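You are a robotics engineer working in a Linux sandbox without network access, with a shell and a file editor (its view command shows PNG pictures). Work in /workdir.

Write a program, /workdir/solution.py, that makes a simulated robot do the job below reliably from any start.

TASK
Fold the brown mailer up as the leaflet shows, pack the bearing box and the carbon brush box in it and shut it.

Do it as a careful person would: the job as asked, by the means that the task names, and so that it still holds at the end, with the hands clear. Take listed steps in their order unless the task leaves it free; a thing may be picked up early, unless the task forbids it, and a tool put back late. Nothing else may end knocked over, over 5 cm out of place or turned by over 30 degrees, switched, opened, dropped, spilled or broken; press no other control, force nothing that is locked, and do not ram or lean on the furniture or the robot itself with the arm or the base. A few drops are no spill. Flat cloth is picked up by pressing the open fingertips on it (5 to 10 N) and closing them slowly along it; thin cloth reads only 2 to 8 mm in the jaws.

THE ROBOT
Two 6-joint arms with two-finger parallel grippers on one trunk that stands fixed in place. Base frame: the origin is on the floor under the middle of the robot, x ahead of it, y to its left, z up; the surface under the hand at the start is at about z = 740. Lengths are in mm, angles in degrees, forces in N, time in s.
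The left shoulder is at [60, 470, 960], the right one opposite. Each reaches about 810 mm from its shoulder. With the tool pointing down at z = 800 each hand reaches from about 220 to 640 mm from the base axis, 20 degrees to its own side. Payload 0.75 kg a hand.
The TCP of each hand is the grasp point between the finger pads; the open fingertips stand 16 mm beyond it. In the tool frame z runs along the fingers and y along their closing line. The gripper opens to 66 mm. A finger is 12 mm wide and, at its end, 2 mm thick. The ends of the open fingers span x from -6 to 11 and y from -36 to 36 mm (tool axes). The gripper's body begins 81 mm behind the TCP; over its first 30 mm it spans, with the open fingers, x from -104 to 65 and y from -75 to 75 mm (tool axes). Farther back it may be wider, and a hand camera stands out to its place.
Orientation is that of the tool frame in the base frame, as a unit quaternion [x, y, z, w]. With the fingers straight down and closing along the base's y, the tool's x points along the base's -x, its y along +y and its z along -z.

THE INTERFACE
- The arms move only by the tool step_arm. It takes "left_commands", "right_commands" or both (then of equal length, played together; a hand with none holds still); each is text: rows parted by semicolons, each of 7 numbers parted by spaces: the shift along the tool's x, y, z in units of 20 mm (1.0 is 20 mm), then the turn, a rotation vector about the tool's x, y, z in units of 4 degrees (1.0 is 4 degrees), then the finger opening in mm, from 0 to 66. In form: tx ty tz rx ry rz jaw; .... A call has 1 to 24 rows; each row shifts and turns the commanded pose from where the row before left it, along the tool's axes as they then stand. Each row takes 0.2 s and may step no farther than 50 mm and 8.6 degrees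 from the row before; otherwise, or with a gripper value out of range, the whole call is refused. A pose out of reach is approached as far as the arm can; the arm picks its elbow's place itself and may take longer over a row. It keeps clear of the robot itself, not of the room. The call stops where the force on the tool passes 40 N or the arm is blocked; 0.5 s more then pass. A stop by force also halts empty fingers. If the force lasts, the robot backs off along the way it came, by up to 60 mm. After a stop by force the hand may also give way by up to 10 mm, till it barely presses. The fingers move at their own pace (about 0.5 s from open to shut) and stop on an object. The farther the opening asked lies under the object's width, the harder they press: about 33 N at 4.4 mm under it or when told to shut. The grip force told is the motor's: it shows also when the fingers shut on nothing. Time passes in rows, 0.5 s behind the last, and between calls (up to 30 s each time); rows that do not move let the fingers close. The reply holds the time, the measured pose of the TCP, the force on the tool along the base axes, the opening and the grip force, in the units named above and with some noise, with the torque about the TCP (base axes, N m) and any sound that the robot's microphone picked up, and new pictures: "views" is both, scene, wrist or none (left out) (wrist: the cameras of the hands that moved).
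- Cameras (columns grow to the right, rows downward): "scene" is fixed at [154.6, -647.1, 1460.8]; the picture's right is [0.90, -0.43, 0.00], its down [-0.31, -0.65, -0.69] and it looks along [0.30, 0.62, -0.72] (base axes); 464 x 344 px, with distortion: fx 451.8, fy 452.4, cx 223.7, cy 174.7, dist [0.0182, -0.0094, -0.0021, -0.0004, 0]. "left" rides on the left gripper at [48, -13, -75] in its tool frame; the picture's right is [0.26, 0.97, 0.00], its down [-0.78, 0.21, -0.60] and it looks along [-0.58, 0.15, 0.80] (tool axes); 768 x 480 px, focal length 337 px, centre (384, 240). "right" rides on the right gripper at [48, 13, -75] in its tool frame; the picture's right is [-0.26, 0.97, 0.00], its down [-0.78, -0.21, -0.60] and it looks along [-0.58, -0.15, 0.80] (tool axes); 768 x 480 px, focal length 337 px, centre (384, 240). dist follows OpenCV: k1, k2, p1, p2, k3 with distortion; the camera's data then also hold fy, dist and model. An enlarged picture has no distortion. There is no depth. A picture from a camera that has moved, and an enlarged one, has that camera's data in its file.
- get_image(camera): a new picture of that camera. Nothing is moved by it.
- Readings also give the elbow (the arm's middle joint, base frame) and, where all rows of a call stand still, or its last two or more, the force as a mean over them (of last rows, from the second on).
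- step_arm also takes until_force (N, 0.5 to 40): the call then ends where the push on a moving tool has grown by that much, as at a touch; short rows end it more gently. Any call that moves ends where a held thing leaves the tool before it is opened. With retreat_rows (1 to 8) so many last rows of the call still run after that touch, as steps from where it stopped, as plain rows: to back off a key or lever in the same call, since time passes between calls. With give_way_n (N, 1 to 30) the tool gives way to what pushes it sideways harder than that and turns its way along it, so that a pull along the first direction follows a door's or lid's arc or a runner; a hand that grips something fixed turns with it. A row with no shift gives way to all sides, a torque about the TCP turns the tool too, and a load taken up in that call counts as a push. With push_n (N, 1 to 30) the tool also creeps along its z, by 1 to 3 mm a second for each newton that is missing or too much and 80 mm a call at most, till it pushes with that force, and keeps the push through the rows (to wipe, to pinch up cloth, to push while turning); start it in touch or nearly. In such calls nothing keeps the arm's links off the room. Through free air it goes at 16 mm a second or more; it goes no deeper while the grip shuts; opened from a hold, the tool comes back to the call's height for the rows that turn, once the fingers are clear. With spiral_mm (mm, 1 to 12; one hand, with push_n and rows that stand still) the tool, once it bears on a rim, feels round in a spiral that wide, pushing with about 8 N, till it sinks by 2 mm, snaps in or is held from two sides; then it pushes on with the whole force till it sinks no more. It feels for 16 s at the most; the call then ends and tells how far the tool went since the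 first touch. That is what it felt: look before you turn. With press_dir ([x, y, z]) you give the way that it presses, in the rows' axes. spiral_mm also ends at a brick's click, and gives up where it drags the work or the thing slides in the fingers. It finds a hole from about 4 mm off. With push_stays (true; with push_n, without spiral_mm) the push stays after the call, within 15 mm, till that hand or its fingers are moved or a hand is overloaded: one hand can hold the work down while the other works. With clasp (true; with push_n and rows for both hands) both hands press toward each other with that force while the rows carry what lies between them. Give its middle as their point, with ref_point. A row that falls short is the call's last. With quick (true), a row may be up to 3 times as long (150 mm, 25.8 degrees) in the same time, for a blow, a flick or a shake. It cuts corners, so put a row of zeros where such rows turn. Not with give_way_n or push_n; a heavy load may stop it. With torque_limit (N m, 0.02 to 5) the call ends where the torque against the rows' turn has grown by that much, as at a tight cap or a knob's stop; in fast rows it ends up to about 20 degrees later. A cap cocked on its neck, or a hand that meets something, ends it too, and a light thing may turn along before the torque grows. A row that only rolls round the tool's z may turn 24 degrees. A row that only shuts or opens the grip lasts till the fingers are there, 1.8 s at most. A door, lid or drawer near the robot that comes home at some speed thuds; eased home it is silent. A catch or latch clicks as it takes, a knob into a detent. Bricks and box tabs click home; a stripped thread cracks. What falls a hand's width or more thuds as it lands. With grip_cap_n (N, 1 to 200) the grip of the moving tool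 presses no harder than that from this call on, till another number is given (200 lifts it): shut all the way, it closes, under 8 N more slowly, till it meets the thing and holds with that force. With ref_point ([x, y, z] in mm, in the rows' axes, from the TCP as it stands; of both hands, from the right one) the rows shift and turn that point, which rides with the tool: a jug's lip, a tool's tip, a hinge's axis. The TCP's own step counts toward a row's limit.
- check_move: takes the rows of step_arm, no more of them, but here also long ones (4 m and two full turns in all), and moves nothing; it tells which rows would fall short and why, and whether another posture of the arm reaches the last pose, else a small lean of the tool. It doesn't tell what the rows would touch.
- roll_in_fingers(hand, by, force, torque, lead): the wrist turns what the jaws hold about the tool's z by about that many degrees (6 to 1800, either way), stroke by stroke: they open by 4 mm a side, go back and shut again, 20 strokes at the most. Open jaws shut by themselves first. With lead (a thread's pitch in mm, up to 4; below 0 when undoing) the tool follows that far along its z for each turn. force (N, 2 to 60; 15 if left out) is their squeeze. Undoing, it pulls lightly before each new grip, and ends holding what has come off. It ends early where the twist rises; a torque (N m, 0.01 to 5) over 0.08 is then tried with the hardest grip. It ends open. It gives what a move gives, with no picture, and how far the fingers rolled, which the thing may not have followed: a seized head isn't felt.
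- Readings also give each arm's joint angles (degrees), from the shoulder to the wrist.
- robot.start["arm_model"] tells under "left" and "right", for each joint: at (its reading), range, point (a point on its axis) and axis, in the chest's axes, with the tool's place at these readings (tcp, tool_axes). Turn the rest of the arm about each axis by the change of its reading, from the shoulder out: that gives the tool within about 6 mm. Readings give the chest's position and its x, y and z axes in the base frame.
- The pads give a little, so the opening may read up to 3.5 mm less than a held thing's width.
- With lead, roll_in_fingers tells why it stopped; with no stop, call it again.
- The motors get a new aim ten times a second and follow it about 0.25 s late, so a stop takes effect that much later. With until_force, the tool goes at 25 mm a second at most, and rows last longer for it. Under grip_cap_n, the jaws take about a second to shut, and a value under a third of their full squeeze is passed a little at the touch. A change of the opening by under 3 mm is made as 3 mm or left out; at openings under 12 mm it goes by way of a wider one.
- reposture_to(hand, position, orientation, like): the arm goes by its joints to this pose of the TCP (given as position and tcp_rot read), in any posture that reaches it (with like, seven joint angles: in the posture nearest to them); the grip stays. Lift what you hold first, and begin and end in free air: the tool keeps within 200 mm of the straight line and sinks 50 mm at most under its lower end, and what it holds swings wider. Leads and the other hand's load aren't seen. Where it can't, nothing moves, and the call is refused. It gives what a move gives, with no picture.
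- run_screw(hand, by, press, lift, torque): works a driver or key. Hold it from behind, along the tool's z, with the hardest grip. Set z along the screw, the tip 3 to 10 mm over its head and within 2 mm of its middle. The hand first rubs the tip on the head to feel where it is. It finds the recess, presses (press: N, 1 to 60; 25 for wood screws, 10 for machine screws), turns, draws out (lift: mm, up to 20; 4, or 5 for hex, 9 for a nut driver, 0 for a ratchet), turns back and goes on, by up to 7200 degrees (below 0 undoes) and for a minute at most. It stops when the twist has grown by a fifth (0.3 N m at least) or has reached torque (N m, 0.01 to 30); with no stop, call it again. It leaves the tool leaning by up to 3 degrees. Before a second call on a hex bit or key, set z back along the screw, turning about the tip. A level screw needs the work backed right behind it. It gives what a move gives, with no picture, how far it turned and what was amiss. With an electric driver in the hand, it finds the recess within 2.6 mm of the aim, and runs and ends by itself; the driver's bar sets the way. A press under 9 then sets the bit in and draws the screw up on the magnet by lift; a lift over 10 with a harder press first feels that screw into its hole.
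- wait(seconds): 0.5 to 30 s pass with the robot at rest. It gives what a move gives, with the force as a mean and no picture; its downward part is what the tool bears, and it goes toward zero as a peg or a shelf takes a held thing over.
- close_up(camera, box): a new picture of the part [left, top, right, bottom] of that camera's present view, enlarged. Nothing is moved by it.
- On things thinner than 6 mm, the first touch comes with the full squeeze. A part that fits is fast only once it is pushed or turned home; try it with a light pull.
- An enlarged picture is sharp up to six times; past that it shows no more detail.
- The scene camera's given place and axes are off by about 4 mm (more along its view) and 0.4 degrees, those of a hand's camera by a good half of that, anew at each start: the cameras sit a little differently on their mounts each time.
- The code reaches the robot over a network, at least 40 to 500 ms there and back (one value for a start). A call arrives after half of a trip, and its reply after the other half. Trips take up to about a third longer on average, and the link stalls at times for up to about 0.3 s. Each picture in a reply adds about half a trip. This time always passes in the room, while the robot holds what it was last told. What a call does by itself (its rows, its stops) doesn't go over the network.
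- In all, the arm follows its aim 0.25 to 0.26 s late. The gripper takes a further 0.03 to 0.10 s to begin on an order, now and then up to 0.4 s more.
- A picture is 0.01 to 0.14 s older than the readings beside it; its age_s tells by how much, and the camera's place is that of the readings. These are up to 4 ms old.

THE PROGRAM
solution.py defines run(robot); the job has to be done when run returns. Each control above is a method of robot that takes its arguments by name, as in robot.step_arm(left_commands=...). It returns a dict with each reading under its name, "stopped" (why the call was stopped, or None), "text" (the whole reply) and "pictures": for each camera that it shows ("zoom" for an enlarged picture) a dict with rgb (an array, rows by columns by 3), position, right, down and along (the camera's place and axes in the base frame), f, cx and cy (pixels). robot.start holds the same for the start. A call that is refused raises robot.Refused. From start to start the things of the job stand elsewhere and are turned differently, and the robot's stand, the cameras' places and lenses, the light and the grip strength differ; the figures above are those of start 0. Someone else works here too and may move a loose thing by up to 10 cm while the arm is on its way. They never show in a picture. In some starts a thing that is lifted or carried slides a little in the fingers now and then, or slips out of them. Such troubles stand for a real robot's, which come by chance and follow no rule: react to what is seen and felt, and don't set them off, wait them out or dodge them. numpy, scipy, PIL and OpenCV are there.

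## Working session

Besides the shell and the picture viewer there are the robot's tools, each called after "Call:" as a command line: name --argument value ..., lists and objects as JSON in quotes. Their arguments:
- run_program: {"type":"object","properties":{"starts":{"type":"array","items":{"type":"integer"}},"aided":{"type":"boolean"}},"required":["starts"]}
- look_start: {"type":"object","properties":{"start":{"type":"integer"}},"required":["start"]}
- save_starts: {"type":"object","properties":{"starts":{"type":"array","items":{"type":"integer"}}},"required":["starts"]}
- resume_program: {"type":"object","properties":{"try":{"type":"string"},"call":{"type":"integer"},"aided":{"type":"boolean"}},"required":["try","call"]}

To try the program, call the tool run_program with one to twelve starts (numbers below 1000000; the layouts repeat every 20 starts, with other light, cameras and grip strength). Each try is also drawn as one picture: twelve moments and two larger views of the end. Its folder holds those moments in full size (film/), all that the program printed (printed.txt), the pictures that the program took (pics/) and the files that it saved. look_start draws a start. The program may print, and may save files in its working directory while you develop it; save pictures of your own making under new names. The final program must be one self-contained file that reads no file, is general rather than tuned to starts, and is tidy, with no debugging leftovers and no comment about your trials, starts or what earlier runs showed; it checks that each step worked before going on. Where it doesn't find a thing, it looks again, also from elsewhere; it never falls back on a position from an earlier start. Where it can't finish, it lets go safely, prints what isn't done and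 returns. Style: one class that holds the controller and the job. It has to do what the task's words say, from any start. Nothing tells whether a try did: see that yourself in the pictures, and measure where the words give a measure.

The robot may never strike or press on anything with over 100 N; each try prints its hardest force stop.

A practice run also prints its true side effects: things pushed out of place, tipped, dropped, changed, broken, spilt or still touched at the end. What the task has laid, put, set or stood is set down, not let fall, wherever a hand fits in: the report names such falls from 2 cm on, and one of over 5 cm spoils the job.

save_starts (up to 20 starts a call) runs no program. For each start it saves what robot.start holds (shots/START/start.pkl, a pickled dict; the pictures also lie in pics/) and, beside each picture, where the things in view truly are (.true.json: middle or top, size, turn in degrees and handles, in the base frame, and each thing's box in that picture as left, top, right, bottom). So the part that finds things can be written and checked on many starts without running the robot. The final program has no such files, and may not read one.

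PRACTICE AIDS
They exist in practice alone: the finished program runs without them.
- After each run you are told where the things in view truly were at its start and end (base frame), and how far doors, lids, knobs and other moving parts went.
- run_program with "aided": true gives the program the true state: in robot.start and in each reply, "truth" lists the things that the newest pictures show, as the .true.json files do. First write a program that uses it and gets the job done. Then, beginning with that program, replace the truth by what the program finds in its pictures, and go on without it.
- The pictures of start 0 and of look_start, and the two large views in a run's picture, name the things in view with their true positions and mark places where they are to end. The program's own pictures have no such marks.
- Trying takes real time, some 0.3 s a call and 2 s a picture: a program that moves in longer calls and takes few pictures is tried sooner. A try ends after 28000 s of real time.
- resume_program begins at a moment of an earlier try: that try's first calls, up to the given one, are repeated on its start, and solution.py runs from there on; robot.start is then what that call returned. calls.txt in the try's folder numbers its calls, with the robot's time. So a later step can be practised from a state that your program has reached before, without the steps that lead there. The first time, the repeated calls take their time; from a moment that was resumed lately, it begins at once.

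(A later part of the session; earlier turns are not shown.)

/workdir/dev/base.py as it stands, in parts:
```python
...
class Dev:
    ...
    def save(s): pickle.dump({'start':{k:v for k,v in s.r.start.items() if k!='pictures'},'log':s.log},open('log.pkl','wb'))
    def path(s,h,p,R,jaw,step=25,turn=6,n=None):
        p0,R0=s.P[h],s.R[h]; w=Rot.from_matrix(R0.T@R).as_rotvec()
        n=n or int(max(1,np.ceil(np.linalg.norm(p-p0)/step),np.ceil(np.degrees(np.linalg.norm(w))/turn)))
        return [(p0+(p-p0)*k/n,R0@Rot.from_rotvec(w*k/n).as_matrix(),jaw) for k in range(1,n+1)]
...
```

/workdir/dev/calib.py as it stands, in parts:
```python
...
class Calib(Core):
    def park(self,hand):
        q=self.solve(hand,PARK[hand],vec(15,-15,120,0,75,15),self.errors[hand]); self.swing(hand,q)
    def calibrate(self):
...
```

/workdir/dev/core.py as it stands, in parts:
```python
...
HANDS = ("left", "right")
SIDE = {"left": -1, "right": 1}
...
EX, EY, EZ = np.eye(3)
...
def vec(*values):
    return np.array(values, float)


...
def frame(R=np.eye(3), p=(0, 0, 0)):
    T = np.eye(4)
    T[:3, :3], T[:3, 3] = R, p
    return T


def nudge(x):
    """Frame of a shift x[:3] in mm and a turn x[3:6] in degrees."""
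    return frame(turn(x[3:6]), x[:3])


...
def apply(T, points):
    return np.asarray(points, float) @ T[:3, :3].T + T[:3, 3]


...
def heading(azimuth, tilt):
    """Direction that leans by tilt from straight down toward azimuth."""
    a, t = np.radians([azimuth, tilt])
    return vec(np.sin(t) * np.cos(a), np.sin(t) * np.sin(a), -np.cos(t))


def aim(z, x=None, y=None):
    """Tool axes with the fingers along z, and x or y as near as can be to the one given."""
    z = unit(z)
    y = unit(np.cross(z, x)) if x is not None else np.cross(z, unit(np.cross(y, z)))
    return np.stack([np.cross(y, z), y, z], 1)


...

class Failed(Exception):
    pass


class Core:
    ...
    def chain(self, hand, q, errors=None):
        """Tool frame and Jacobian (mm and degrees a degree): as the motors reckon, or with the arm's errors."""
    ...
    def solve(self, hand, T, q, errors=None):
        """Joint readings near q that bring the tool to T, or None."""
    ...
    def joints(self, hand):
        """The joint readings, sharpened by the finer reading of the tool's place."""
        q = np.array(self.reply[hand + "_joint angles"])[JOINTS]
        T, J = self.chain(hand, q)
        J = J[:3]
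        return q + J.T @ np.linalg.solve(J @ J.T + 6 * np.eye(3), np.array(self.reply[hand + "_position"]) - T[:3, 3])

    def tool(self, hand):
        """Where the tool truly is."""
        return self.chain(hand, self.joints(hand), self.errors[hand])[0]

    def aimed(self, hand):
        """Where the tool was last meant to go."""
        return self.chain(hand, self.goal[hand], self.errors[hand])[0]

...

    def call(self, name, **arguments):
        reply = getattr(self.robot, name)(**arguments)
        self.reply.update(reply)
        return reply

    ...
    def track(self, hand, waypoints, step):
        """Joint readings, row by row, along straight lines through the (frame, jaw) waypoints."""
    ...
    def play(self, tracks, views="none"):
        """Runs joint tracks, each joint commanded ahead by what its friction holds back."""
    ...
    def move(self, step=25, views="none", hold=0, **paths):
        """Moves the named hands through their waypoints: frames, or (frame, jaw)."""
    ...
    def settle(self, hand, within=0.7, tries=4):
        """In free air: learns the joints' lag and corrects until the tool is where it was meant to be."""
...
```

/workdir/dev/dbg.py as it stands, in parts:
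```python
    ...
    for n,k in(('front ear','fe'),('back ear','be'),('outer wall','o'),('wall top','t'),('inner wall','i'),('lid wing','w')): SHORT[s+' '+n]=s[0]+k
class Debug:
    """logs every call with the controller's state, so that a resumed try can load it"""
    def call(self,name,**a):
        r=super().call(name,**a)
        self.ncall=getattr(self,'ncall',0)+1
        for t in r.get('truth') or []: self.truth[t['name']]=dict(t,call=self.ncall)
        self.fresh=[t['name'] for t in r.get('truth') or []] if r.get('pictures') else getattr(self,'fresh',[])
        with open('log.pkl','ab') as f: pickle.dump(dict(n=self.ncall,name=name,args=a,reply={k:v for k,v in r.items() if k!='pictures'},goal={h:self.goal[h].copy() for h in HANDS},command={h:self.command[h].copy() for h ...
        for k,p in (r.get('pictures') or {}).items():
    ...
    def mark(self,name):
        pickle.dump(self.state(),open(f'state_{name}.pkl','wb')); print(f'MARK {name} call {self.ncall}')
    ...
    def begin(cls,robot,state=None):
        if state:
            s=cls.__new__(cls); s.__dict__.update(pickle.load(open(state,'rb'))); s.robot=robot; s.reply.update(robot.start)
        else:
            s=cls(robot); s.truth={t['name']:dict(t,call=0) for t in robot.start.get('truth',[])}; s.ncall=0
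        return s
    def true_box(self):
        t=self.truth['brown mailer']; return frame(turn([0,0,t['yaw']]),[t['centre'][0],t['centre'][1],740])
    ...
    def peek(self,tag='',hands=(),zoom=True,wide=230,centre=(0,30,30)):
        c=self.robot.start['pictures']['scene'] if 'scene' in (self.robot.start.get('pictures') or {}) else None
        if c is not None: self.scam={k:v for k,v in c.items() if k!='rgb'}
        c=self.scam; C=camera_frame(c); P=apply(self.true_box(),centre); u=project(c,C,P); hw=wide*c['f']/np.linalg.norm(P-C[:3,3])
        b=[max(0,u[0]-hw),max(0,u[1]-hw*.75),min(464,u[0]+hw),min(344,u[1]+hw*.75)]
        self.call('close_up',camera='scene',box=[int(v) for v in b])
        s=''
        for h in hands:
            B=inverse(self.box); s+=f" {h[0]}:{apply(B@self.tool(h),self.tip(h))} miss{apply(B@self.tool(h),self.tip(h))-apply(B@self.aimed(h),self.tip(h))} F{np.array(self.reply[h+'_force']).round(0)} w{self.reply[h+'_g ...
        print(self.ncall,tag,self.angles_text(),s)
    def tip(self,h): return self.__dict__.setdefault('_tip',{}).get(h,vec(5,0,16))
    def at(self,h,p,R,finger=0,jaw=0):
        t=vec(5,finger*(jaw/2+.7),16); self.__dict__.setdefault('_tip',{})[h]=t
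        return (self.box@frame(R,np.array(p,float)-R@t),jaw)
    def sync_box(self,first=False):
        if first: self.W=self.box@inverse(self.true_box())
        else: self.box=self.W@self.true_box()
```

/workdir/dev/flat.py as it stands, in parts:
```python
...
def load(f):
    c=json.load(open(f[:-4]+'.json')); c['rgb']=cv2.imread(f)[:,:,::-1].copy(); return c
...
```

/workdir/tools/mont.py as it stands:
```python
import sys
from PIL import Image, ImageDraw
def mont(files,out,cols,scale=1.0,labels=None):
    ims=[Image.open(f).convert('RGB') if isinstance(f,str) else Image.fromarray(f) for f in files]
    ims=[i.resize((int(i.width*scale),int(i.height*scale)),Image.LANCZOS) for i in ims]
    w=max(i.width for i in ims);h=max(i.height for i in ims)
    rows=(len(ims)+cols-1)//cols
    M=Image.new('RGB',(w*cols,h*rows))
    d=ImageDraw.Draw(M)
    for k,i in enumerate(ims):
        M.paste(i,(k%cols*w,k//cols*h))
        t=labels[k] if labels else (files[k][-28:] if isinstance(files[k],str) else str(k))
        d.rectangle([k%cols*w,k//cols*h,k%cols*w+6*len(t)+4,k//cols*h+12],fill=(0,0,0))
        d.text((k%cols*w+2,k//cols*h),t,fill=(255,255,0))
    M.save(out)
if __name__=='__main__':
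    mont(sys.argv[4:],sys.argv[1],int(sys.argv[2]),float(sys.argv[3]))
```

View /workdir/view/m.png

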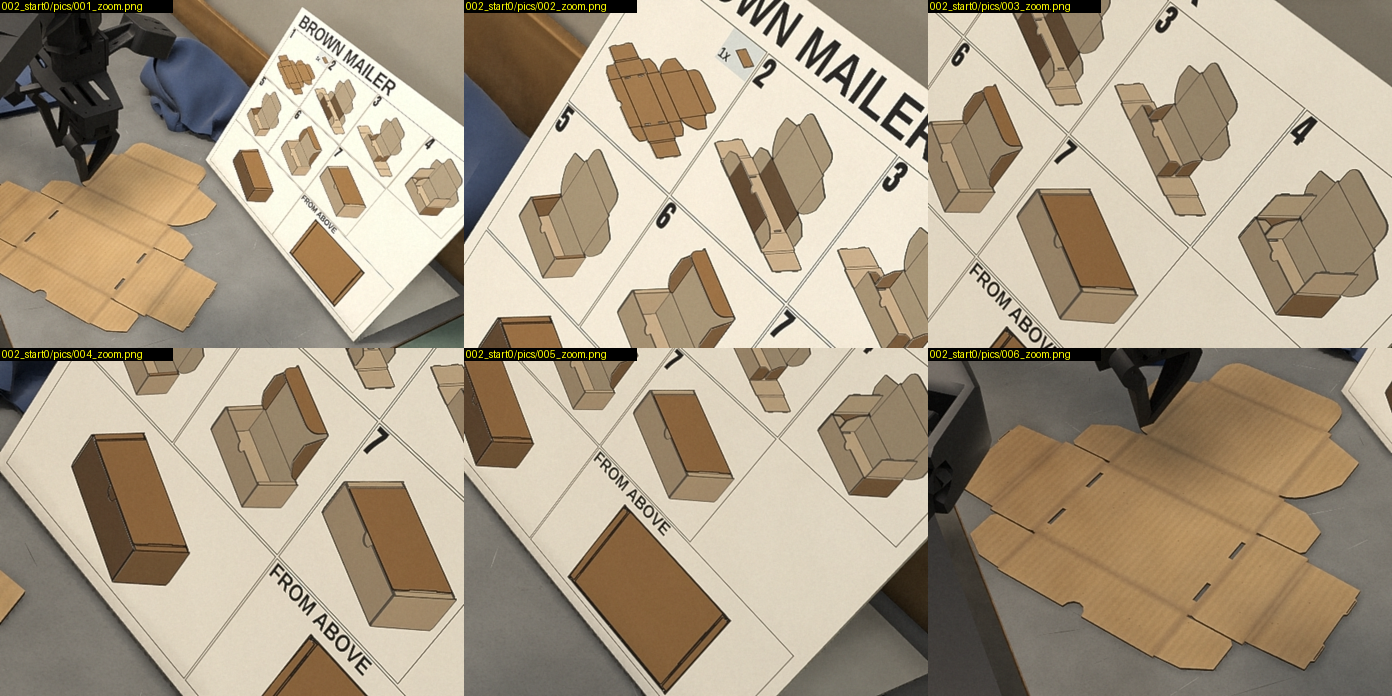

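```bash
cd /workdir
python3 -c "
import json,numpy as np
for s in range(20):
    c=json.load(open(f'shots/{s}/pics/000_scene.json')); T={t['name']:t for t in json.load(open(f'shots/{s}/pics/000_scene.true.json'))['things']}
    g=lambda n:(T[n]['centre'][:2],T[n]['yaw']) if n in T else None
    print(s,np.round(c['position']),g('brown mailer'),g('bearing box'),g('carbon brush box'))
"; python3 tools/mont.py view/m.png 5 0.7 $(for s in $(seq 0 19); do echo shots/$s/pics/000_scene.png; done)
```

```text
0 [ 155. -647. 1461.] ([357.0, -37.0], -59.0) ([464.0, 227.0], 65.0) ([345.0, -319.0], -41.0)
1 [ 159.  692. 1437.] ([355.0, 30.0], -120.0) ([456.0, 352.0], -76.0) ([340.0, -280.0], 112.0)
2 [ 184. -826. 1372.] ([340.0, -144.0], -105.0) ([415.0, 164.0], -87.0) ([417.0, -440.0], 177.0)
3 [ 152. -789. 1384.] ([400.0, -139.0], -92.0) ([515.0, 159.0], -105.0) ([510.0, -423.0], -62.0)
4 [-369. -917. 1961.] ([352.0, 74.0], -85.0) ([453.0, 258.0], 11.0) ([388.0, -243.0], -110.0)
5 [ 158.  650. 1388.] ([391.0, -26.0], -36.0) ([456.0, 246.0], 41.0) ([425.0, -269.0], 4.0)
6 [ 171. -831. 1348.] ([355.0, -75.0], 0.0) ([468.0, 196.0], 5.0) ([343.0, -415.0], 30.0)
7 [  -5.  886. 1624.] ([359.0, -31.0], -83.0) ([389.0, 297.0], -65.0) ([466.0, -324.0], -35.0)
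8 [ 218. -654. 1363.] ([344.0, 108.0], -94.0) ([465.0, 312.0], 37.0) ([395.0, -195.0], 63.0)
9 [ 210. -729. 1422.] ([353.0, -64.0], -18.0) ([469.0, 237.0], 121.0) ([370.0, -366.0], -179.0)
10 [-145. -714. 1835.] ([342.0, -133.0], -92.0) ([445.0, 123.0], -57.0) ([337.0, -419.0], -52.0)
11 [ 215.  527. 1536.] ([352.0, -30.0], -73.0) ([464.0, 250.0], 117.0) ([446.0, -288.0], 40.0)
12 [-240. -798. 2118.] ([344.0, 71.0], -79.0) ([450.0, 339.0], -111.0) ([397.0, -240.0], -171.0)
13 [ 216.  -13. 1758.] ([361.0, -115.0], -3.0) ([454.0, 205.0], 38.0) ([432.0, -329.0], -31.0)
14 [ 280. -870. 1316.] ([346.0, -102.0], -85.0) ([364.0, 146.0], -176.0) ([430.0, -388.0], -22.0)
15 [ 202.  611. 1456.] ([341.0, -11.0], -90.0) ([386.0, 259.0], -69.0) ([439.0, -284.0], 115.0)
16 [ 180. -787. 1352.] ([341.0, -44.0], -72.0) ([415.0, 191.0], -134.0) ([347.0, -306.0], -176.0)
17 [ 220. -664. 1377.] ([345.0, 23.0], -87.0) ([443.0, 352.0], 171.0) ([431.0, -275.0], 22.0)
18 [ 204. -640. 1339.] ([348.0, 139.0], -93.0) ([470.0, 332.0], 39.0) ([353.0, -198.0], 93.0)
19 [  82. -721. 1326.] ([344.0, 12.0], -86.0) ([393.0, 255.0], -58.0) ([459.0, -254.0], -146.0)
```

View /workdir/view/m.png

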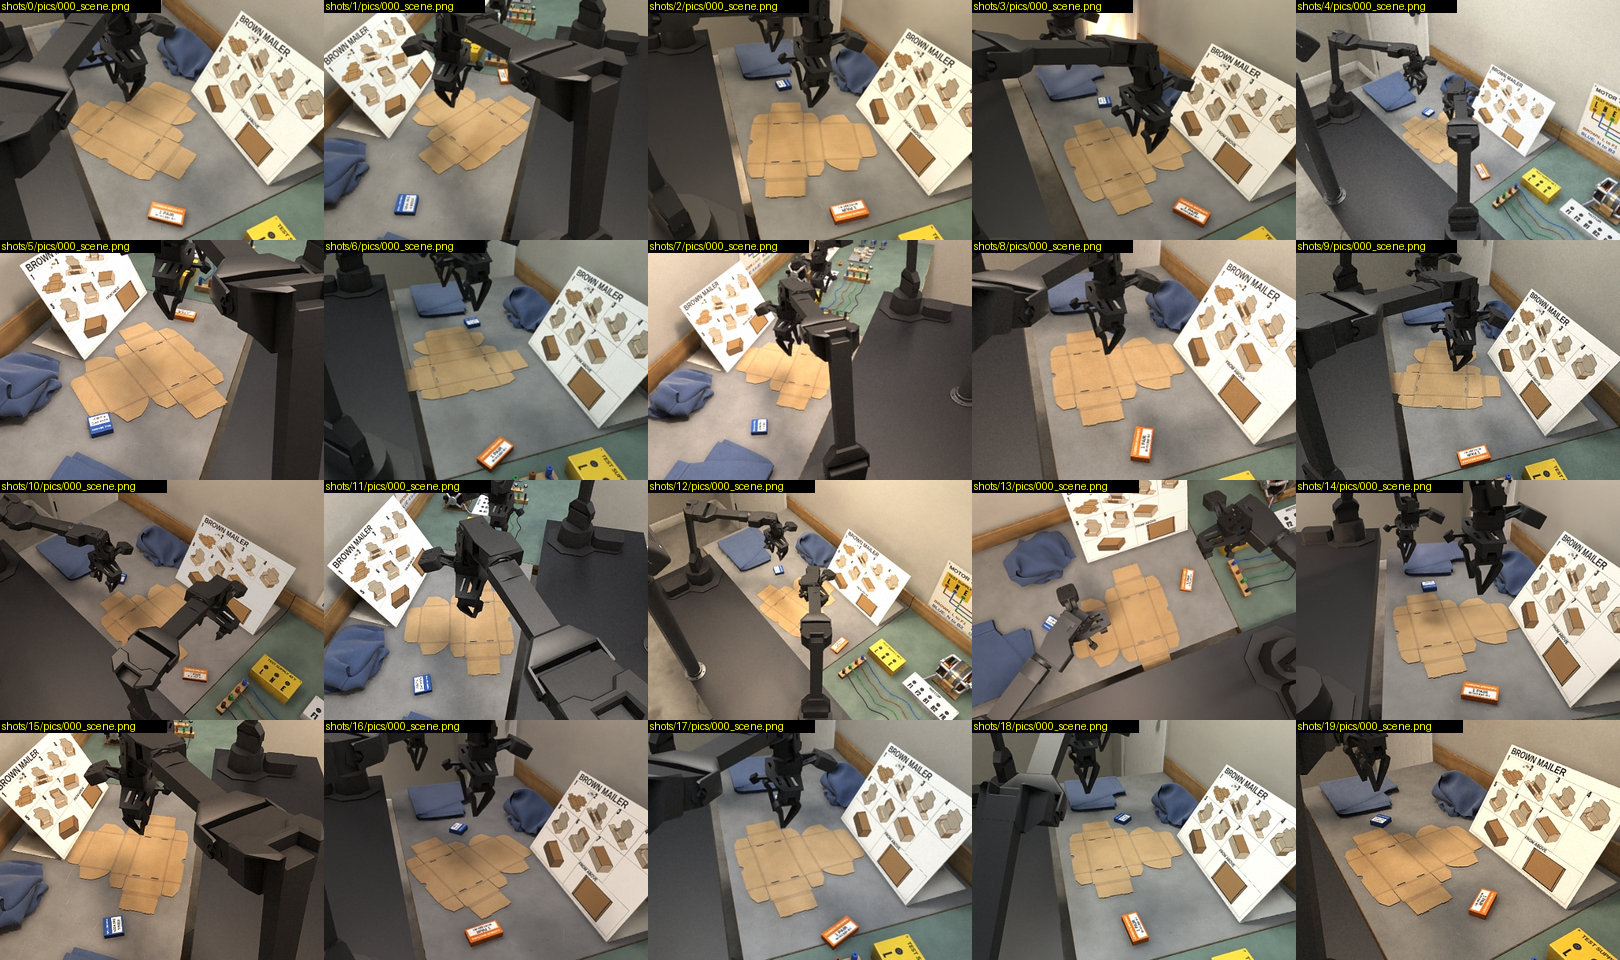

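```bash
cd /workdir && cat runs/006_start15/solution.py | head -20; echo; cat runs/008_start15/solution.py; cat runs/008_start15/printed.txt | cut -c1-220
```

```text
import sys; sys.path.insert(0,'/workdir/dev')
from dbg import *; from calib import *
class D(Debug,Calib): pass
def run(robot):
    d=D.begin(robot); d.box=d.true_box(); d.peek()
    t=time.time(); d.calibrate(); print(d.errors,offset_of(d.box),d.chi[:-43].std(),time.time()-t,time.process_time()); d.mark('cal')
    for h in HANDS:
        s=SIDE[h]
        for p,R in (((s*60,0,40),DOWN),((s*20,30,30),DOWN),((s*150,-30,40),aim(heading(s*90,40),x=-EX)),((s*130,-20,30),aim(heading(s*90,40),x=-EX))):
            T=frame(R,apply(d.box,p)); d.move(**{h:[T]}); a=d.tool(h)[:3,3]-T[:3,3]; n=d.ncall; d.settle(h); print(h,a,d.tool(h)[:3,3]-T[:3,3],d.ncall-n,d.lag[h].round(2).tolist())
        p=apply(d.box,(s*50,0,30)); d.move(**{h:[(frame(DOWN,p),0)]}); d.settle(h)
        for z in (24,22,20,19,18,17,16,14,12,10,8,6):
            p[2]=740+z; d.move(**{h:[frame(DOWN,p)]},step=5); print(z,d.tool(h)[:3,3]-[p[0],p[1],740],d.reply[h+'_force'])
        p[2]=900; d.move(**{h:[(frame(DOWN,p),66),PARK[h]]})

import sys; sys.path.insert(0,'/workdir/dev')
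from dbg import *; from calib import *
class D(Debug,Calib): pass
def run(robot):
    d=D.begin(robot,'/workdir/runs/006_start15/state_cal.pkl'); d.sync_box(True); d.peek()
    L,R='left','right'
    Rl=aim(heading(0,25),x=-EY)
    d.move(left=[d.at(L,(-60,0,100),Rl),d.at(L,(-60,0,12),Rl)]); d.settle(L); d.move(left=[d.at(L,(-60,0,-5),Rl)],step=5); d.peek('press',[L])
    Rr=aim(heading(180,55),x=-EY); a=lambda *p:d.at(R,p,Rr,-1,66)
    d.move(right=[a(213,0,80),a(213,0,8)]); d.settle(R); d.move(right=[a(213,0,1.5)],step=4); d.peek('down',[R])
    for x,z in ((205,1.5),(200,1.5),(198,8),(193,18),(185,30),(172,40),(155,45),(140,45),(120,50),(100,50),(80,45)):
        d.move(right=[a(x,0,z)],step=4); d.peek(f'x{x}',[R,L])
    d.move(right=[a(160,0,50)]); d.peek('off',[R]); d.call('wait',seconds=10); d.peek('10s'); d.call('get_image',camera=R); d.call('wait',seconds=30); d.peek('40s')
    d.mark('e1')
42   box[341, -11, 741]-90 
45 press  box[343, -14, 741]-90  l:[-56.    4.2   3.6] miss[4.  4.2 8.6] F[-4.  8. 14.] w0
49 down  box[344, -15, 741]-90  r:[212.2   1.    2.2] miss[-0.8  1.   0.7] F[-2. -1.  3.] w66
51 x205  box[344, -15, 741]-90  r:[211.4   6.7   1.9] miss[6.4 6.7 0.3] F[ -3. -14.  12.] w66 l:[-55.1   5.2   3.6] miss[4.9 5.2 8.6] F[-4.  7. 13.] w0
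53 x200  box[344, -13, 741]-90  r:[209.8   8.3   1.8] miss[9.9 8.3 0.3] F[ -5. -20.  15.] w66 l:[-55.2   5.8   3.5] miss[4.8 5.8 8.5] F[-5.  9. 16.] w0
55 x198 ro2 box[344, -12, 741]-90  r:[208.7   7.6   5. ] miss[10.7  7.6 -3. ] F[  4. -12.  -3.] w66 l:[-55.3   6.2   3.5] miss[4.7 6.2 8.5] F[-4.  9. 16.] w0
57 x193 ri7 rt6 box[345, -9, 741]-90  r:[204.5   6.2  15.4] miss[11.5  6.3 -2.6] F[  1. -16.  -1.] w66 l:[-55.8   7.3   3.6] miss[4.2 7.3 8.6] F[-2.  9. 15.] w0
59 x185 ri18 rt12 box[346, -6, 741]-90  r:[194.4   7.9  30.9] miss[9.4 7.9 0.9] F[ -2. -16.   4.] w66 l:[-56.4   8.7   3.5] miss[3.6 8.7 8.5] F[-1.  8. 12.] w0
61 x172 ri53 rt7 box[346, -4, 741]-90  r:[174.1   8.5  49. ] miss[2.1 8.5 9. ] F[-1. -7.  7.] w65 l:[-56.4   9.    3.5] miss[3.6 9.  8.5] F[-1.  6. 12.] w0
63 x155 ri33 box[346, -4, 741]-90  r:[153.3   5.5  54.3] miss[-1.7  5.5  9.3] F[-1. -1. -1.] w66 l:[-56.2   8.9   3.4] miss[3.8 8.9 8.4] F[-3.  6. 13.] w0
65 x140 ri33 box[346, -5, 741]-90  r:[140.3   1.3  44.5] miss[ 0.3  1.3 -0.5] F[-2. -2.  2.] w66 l:[-56.    9.    3.5] miss[4.  9.  8.5] F[-2.  5. 12.] w0
67 x120 ri33 box[346, -5, 741]-90  r:[120.6   1.2  49.8] miss[ 0.6  1.2 -0.2] F[-2. -2.  2.] w66 l:[-55.7   9.    3.6] miss[4.3 9.  8.6] F[-2.  6. 13.] w0
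69 x100 ri33 box[346, -5, 741]-90  r:[101.2   1.7  49.5] miss[ 1.2  1.7 -0.5] F[-2. -2.  1.] w66 l:[-55.6   9.    3.5] miss[4.4 9.  8.5] F[-2.  6. 13.] w0
71 x80 ri33 box[346, -5, 741]-90  r:[81.3  2.  45. ] miss[ 1.3  2.  -0. ] F[-3. -2.  1.] w66 l:[-55.5   9.    3.5] miss[4.5 9.  8.5] F[-2.  6. 13.] w0
73 off ri33 box[346, -5, 741]-90  r:[159.3   0.8  52.7] miss[-0.7  0.8  2.7] F[ 2.  2. -3.] w66
75 10s ri33 box[346, -5, 741]-90 
78 40s ri33 box[346, -6, 741]-90 
MARK e1 call 78
```

```bash
cd /workdir && cat > tools/kp.py <<'E'
import sys,pickle; sys.path.insert(0,'dev')
from dbg import *; from calib import *
class D(Debug,Calib): pass
d=D.__new__(D); d.__dict__.update(pickle.load(open('runs/006_start15/state_cal.pkl','rb')))
def logs(f):
    f=open(f,'rb')
    while 1:
        try: yield pickle.load(f)
        except EOFError: return
A=[];B=[];Q=[]
for r in('006_start15','007_start15','008_start15','009_start15'):
    for l in logs(f'runs/{r}/log.pkl'):
        if l['name']!='step_arm' or l['reply'].get('stopped'): continue
        d.reply.update(l['reply'])
        for h in HANDS:
            if h+'_commands' not in l['args']: continue
            q=d.joints(h); qc=d.solve(h,l['command'][h],q)
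            if qc is None: continue
            J=d.chain(h,q)[1]; J=np.vstack([np.degrees(J[:3])/1000,J[3:]])
            B.append(J.T@np.r_[d.reply[h+'_force'],d.reply[h+'_torque']]); A.append(np.radians(q-qc)); Q.append(q)
A=np.array(A);B=np.array(B)
np.set_printoptions(precision=2)
for j in range(6):
    X=np.c_[A[:,j],np.ones(len(A))]; k=np.linalg.lstsq(X,B[:,j],rcond=None)[0]; print(j,k,np.std(X@k-B[:,j]).round(3),np.degrees([A[:,j].min(),A[:,j].max()]),np.corrcoef(A[:,j],B[:,j])[0,1].round(2))
E
python3 tools/kp.py
```

```text
0 [117.04   0.01] 0.729 [-2.44  0.45] 0.88
1 [107.58  -2.57] 2.532 [-3.8   2.91] 0.74
2 [127.05  -0.92] 1.218 [-1.41  2.64] 0.73
3 [17.9   0.01] 0.34 [-3.77  1.34] 0.5
4 [103.75   0.34] 0.837 [-1.02  1.81] 0.77
5 [ 1.25 -0.02] 0.044 [-0.95  3.28] 0.25
```

```bash
cd /workdir && sed -i "s/for r in('006_start15','007_start15','008_start15','009_start15')/for r in('006_start15','008_start15','009_start15')/" tools/kp.py && cat >> tools/kp.py <<'E'
import PIL.Image as I, PIL.ImageDraw as Dr
im=I.new('RGB',(1200,600),'white'); dr=Dr.Draw(im)
for j in range(6):
    x=np.degrees(A[:,j]);y=B[:,j]; ox,oy=j%3*400,j//3*300
    dr.text((ox+5,oy+5),f'j{j} x[{x.min():.1f},{x.max():.1f}] y[{y.min():.2f},{y.max():.2f}]',fill='black')
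    for a,b in zip(x,y):
        u=ox+20+360*(a-x.min())/np.ptp(x); v=oy+280-250*(b-y.min())/np.ptp(y); dr.ellipse([u-2,v-2,u+2,v+2],fill='blue')
im.save('view/m.png')
E
python3 tools/kp.py
```

```text
0 [99.5   0.03] 0.71 [-2.07  0.27] 0.81
1 [113.7   -2.58] 2.83 [-3.8   2.91] 0.73
2 [129.02  -1.11] 1.342 [-1.41  2.64] 0.74
3 [18.41  0.06] 0.363 [-3.77  1.34] 0.54
4 [102.77   0.4 ] 0.906 [-1.02  1.81] 0.77
5 [ 1.07 -0.02] 0.04 [-0.95  3.28] 0.27
```

View /workdir/view/m.png

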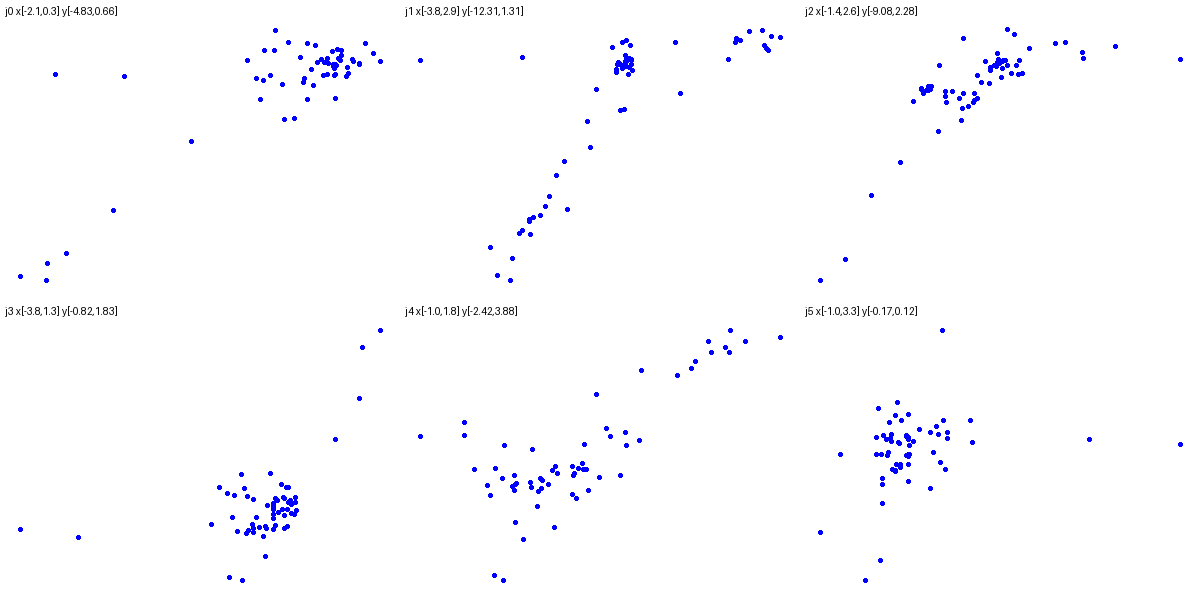

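```bash
cd /workdir && python3 - <<'E'
import re
s=open('dev/core.py').read()
s=s.replace('''

class Failed(''','''# Stiffness of the joints, N mm a degree.
STIFFNESS = np.radians([130.0, 265.0, 250.0, 60.0, 115.0, 30.0]) * 1000


class Failed(''')
s=s.replace('''    def call(self, name''','''    def pushing(self, hand, T, force):
        """The frame to aim at so that the soft arm, held up at T, pushes with that force."""
        q = self.solve(hand, T, self.goal[hand], self.errors[hand])
        if q is None:
            raise Failed(f"the {hand} hand can't reach {np.round(T[:3, 3])}")
        J = self.chain(hand, q, self.errors[hand])[1]
        torque = np.degrees(J[:3].T @ force) + J[3:].T @ np.cross(16 * T[:3, 2], force)
        return self.chain(hand, q + torque / STIFFNESS, self.errors[hand])[0]

    def call(self, name''')
open('dev/core.py','w').write(s)
s=open('dev/dbg.py').read()
s=s.replace("def at(self,h,p,R,finger=0,jaw=0):","def at(self,h,p,R,finger=0,jaw=0,F=None):")
s=s.replace("        return (self.box@frame(R,np.array(p,float)-R@t),jaw)","""        T=self.box@frame(R,np.array(p,float)-R@t)
        return (T if F is None else self.pushing(h,T,self.box[:3,:3]@np.array(F,float)),jaw)""")
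s=s.replace("""{apply(B@self.tool(h),self.tip(h))} miss{apply(B@self.tool(h),self.tip(h))-apply(B@self.aimed(h),self.tip(h))} F{np.array(self.reply[h+'_force']).round(0)} w{self.reply[h+'_grip_width']:.0f}""","""{fmt(apply(B@self.tool(h),self.tip(h)))} F{fmt(B[:3,:3]@self.reply[h+'_force'],0)}""")
s=s.replace("class Debug:","def fmt(v,n=1): return '('+','.join(f'{x:.{n}f}' for x in v)+')'\nclass Debug:")
open('dev/dbg.py','w').write(s)
E
cat > solution.py <<'E'
import sys; sys.path.insert(0,'/workdir/dev')
from dbg import *; from calib import *
class D(Debug,Calib): pass
def run(robot):
    d=D.begin(robot); d.box=d.true_box(); d.peek()
    import io,contextlib
    with contextlib.redirect_stdout(io.StringIO()): d.calibrate()
    d.peek(); d.sync_box(True); d.mark('cal')
    L,R='left','right'
    Rl=aim(heading(0,35),x=-EY)
    d.move(left=[d.at(L,(-30,180,100),Rl),d.at(L,(-30,180,10),Rl)]); d.settle(L); d.move(left=[d.at(L,(-30,180,3),Rl),d.at(L,(-30,180,3),Rl,F=(0,0,-10))],step=5); d.peek('press',[L])
    Rr=aim(heading(180,55),x=-EY); a=lambda *p,F=None:d.at(R,p,Rr,-1,66,F)
    d.move(right=[a(133,180,80),a(133,180,8)]); d.settle(R); d.move(right=[a(132,180,1.5)],step=4); d.peek('down',[R])
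    c=lambda an:np.array([np.cos(np.radians(an)),0,np.sin(np.radians(an))])
    arc=lambda an,r,F:a(*(vec(82,180,1.5)+r*c(an)),F=-F*c(an))
    d.move(right=[arc(0,45.3,0),arc(0,45.3,4)],step=3); d.peek('pre',[R,L])
    for an in(15,30,45,60):
        d.move(right=[arc(x,45.3,4) for x in (an-10,an-5,an)],step=4); d.peek(f'a{an}',[R,L])
    d.move(right=[arc(60,45.3,0),arc(45,60,0),a(150,180,30)],step=6); d.peek('off',[R])
    d.move(left=[d.at(L,(-30,180,3),Rl),d.at(L,(-30,180,40),Rl),d.at(L,(-40,10,40),Rl),d.at(L,(-40,10,10),Rl)],step=15); d.settle(L); d.move(left=[d.at(L,(-40,10,3),Rl),d.at(L,(-40,10,3),Rl,F=(0,0,-10))],step=5); d.peek('press',[L])
    d.mark('wing')
E
```

```text
(no output)
```

Call:
run_program --starts '[17]' --aided true

```text
start 17: the program ran to its end; ended at 107 s after 74 calls; force stops 0; side effects: mailer is still touched; picture: runs/010_start17/film.png
truly, at the start (base frame, mm): brown mailer middle [345.0, 23.0, 741.0], turned -87.0 degrees; bearing box middle [443.0, 352.0, 749.0], turned 171.0 degrees; brown mailer inside top [349.0, 24.0, 743.0], turned -87.0 degrees; carbon brush box middle [431.0, -275.0, 748.0], turned 22.0 degrees; brown mailer right outer wall middle [352.0, -97.0, 741.0], turned to -0.0 degrees (shut 90.0, open 0.0); brown mailer right wall top middle [354.0, -128.0, 741.0], turned to 0.0 degrees (shut 90.0, open 0.0); brown mailer right inner wall middle [356.0, -159.0, 741.0], turned to 0.0 degrees (shut 90.0, open 0.0); brown mailer right front ear middle [269.0, -96.0, 741.0], turned to -0.0 degrees (shut 90.0, open 0.0); brown mailer right back ear middle [434.0, -86.0, 741.0], turned to 0.0 degrees (shut 90.0, open 0.0); brown mailer front wall middle [262.0, 19.0, 741.0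], turned to 0.0 degrees (shut 90.0, open 0.0); brown mailer back wall middle [429.0, 28.0, 741.0], turned to -0.0 degrees (shut 90.0, open 0.0); brown mailer left inner wall middle [335.0, 205.0, 741.0], turned to 0.0 degrees (shut 90.0, open 0.0); brown mailer right lid wing middle [518.0, -69.0, 741.0], turned to 0.0 degrees (shut 90.0, open 0.0); brown mailer left wall top middle [337.0, 175.0, 741.0], turned to 0.0 degrees (shut 90.0, open 0.0); brown mailer left back ear middle [421.0, 143.0, 741.0], turned to 0.0 degrees (shut 90.0, open 0.0); brown mailer left outer wall middle [338.0, 144.0, 741.0], turned to -0.0 degrees (shut 90.0, open 0.0)
truly, at the end (base frame, mm): brown mailer middle [345.0, 24.0, 741.0], turned -87.0 degrees; bearing box middle [443.0, 352.0, 749.0], turned 171.0 degrees; brown mailer inside top [349.0, 24.0, 743.0], turned -87.0 degrees; carbon brush box middle [431.0, -275.0, 748.0], turned 22.0 degrees; brown mailer left outer wall middle [338.0, 144.0, 741.0], turned to 0.0 degrees (shut 90.0, open 0.0); brown mailer right lid wing middle [518.0, -68.0, 742.0], turned to 0.1 degrees (shut 90.0, open 0.0); brown mailer back wall middle [429.0, 29.0, 741.0], turned to 0.0 degrees (shut 90.0, open 0.0); brown mailer left back ear middle [421.0, 143.0, 742.0], turned to 0.1 degrees (shut 90.0, open 0.0); brown mailer left wall top middle [336.0, 175.0, 742.0], turned to -0.0 degrees (shut 90.0, open 0.0); brown mailer front wall middle [261.0, 19.0, 742.0], turned to 0.0 degrees (shut 90.0, open 0.0); brown mailer left front ear middle [256.0, 133.0, 742.0], turned to 0.0 degrees (shut 90.0, open 0.0); brown mailer right back ear middle [434.0, -86.0, 742.0], turned to 0.0 degrees (shut 90.0, open 0.0); brown mailer left inner wall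 middle [334.0, 205.0, 742.0], turned to -0.0 degrees (shut 90.0, open 0.0); brown mailer lid middle [511.0, 33.0, 742.0], turned to -0.0 degrees (shut 90.0, open 0.0); brown mailer left lid wing middle [506.0, 135.0, 742.0], turned to 0.1 degrees (shut 90.0, open 0.0); brown mailer tuck flap middle [590.0, 38.0, 742.0], turned to 0.1 degrees (shut 90.0, open 0.0)
truly, parts that move: brown mailer right outer wall turns from 90 (shut) to 0 (open) degrees: -0 at the start, -0 to -0 on the way, -0 at the end; brown mailer right wall top turns from 90 (shut) to 0 (open) degrees: 0 at the start, 0 to 0 on the way, -0 at the end; brown mailer right inner wall turns from 90 (shut) to 0 (open) degrees: 0 at the start, 0 to 0 on the way, -0 at the end; brown mailer right front ear turns from 90 (shut) to 0 (open) degrees: -0 at the start, -0 to -0 on the way, -0 at the end; brown mailer right back ear turns from 90 (shut) to 0 (open) degrees: 0 at the start, 0 to 0 on the way, 0 at the end; brown mailer front wall turns from 90 (shut) to 0 (open) degrees: 0 at the start, 0 to 0 on the way, 0 at the end; brown mailer back wall turns from 90 (shut) to 0 (open) degrees: -0 at the start, -0 to -0 on the way, 0 at the end; brown mailer left inner wall turns from 90 (shut) to 0 (open) degrees: 0 at the start, 0 to 0 on the way, -0 at the end
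1   box[345, 23, 741]-87 
42   box[345, 23, 741]-87 
MARK cal call 42
49 press  box[345, 23, 742]-87  l:(-30.1,179.8,3.6) F(3,3,16)
55 down  box[345, 23, 742]-87  r:(132.6,180.6,1.6) F(4,-5,2)
57 pre  box[345, 23, 742]-87  r:(126.8,180.7,2.1) F(6,-4,0) l:(-30.2,179.8,3.6) F(1,3,16)
59 a15  box[345, 23, 742]-87  r:(126.5,175.6,4.1) F(0,7,-3) l:(-30.3,179.8,3.6) F(3,3,15)
61 a30  box[345, 23, 742]-87  r:(116.6,172.5,15.6) F(-0,-0,-3) l:(-30.2,179.8,3.6) F(2,2,14)
63 a45  box[345, 23, 742]-87  r:(111.3,172.1,22.5) F(-0,-1,-2) l:(-30.2,179.7,3.6) F(2,3,15)
65 a60  box[345, 23, 742]-87  r:(103.9,172.6,28.1) F(1,-2,-1) l:(-30.3,179.7,3.6) F(3,3,14)
67 off  box[345, 23, 742]-87  r:(151.5,177.6,24.3) F(-0,4,-0)
74 press  box[345, 24, 741]-87  l:(-39.5,9.7,3.9) F(4,2,14)
MARK wing call 74
```

```bash
cd /workdir
cat > solution.py <<'E'
import sys; sys.path.insert(0,'/workdir/dev')
from dbg import *; from calib import *
class D(Debug,Calib): pass
def run(robot):
    d=D.begin(robot)
    for h in HANDS: d.park(h)
    rng=np.random.default_rng(1); out=[]
    for i in range(45):
        tr={}
        for h in HANDS:
            s=SIDE[h]
            while 1:
                if i%3==0: T=frame(aim(heading(s*rng.uniform(0,130),rng.uniform(0,55)),x=-EX),[rng.uniform(270,540),-s*rng.uniform(130,250),rng.uniform(830,900)])
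                else: T=frame(p=rng.normal(0,12,3))@d.aimed(h)@nudge(np.r_[0,0,0,rng.normal(0,3,3)])
                try: tr[h]=d.track(h,[(T,66)],40 if i%3==0 else 6)
                except Failed: continue
                if min(abs(q[4]) for q,_ in tr[h])>10 and T[2,3]>815 and abs(T[1,3])>110: break
        d.play(tr)
        for h in HANDS:
            q=d.joints(h); qc=d.solve(h,d.command[h],q)
            out.append((h,q,qc,d.way[h].copy(),d.goal[h].copy(),d.reply[h+'_force'],d.reply[h+'_torque']))
    pickle.dump(out,open('lag.pkl','wb'))
E
```

```text
(no output)
```

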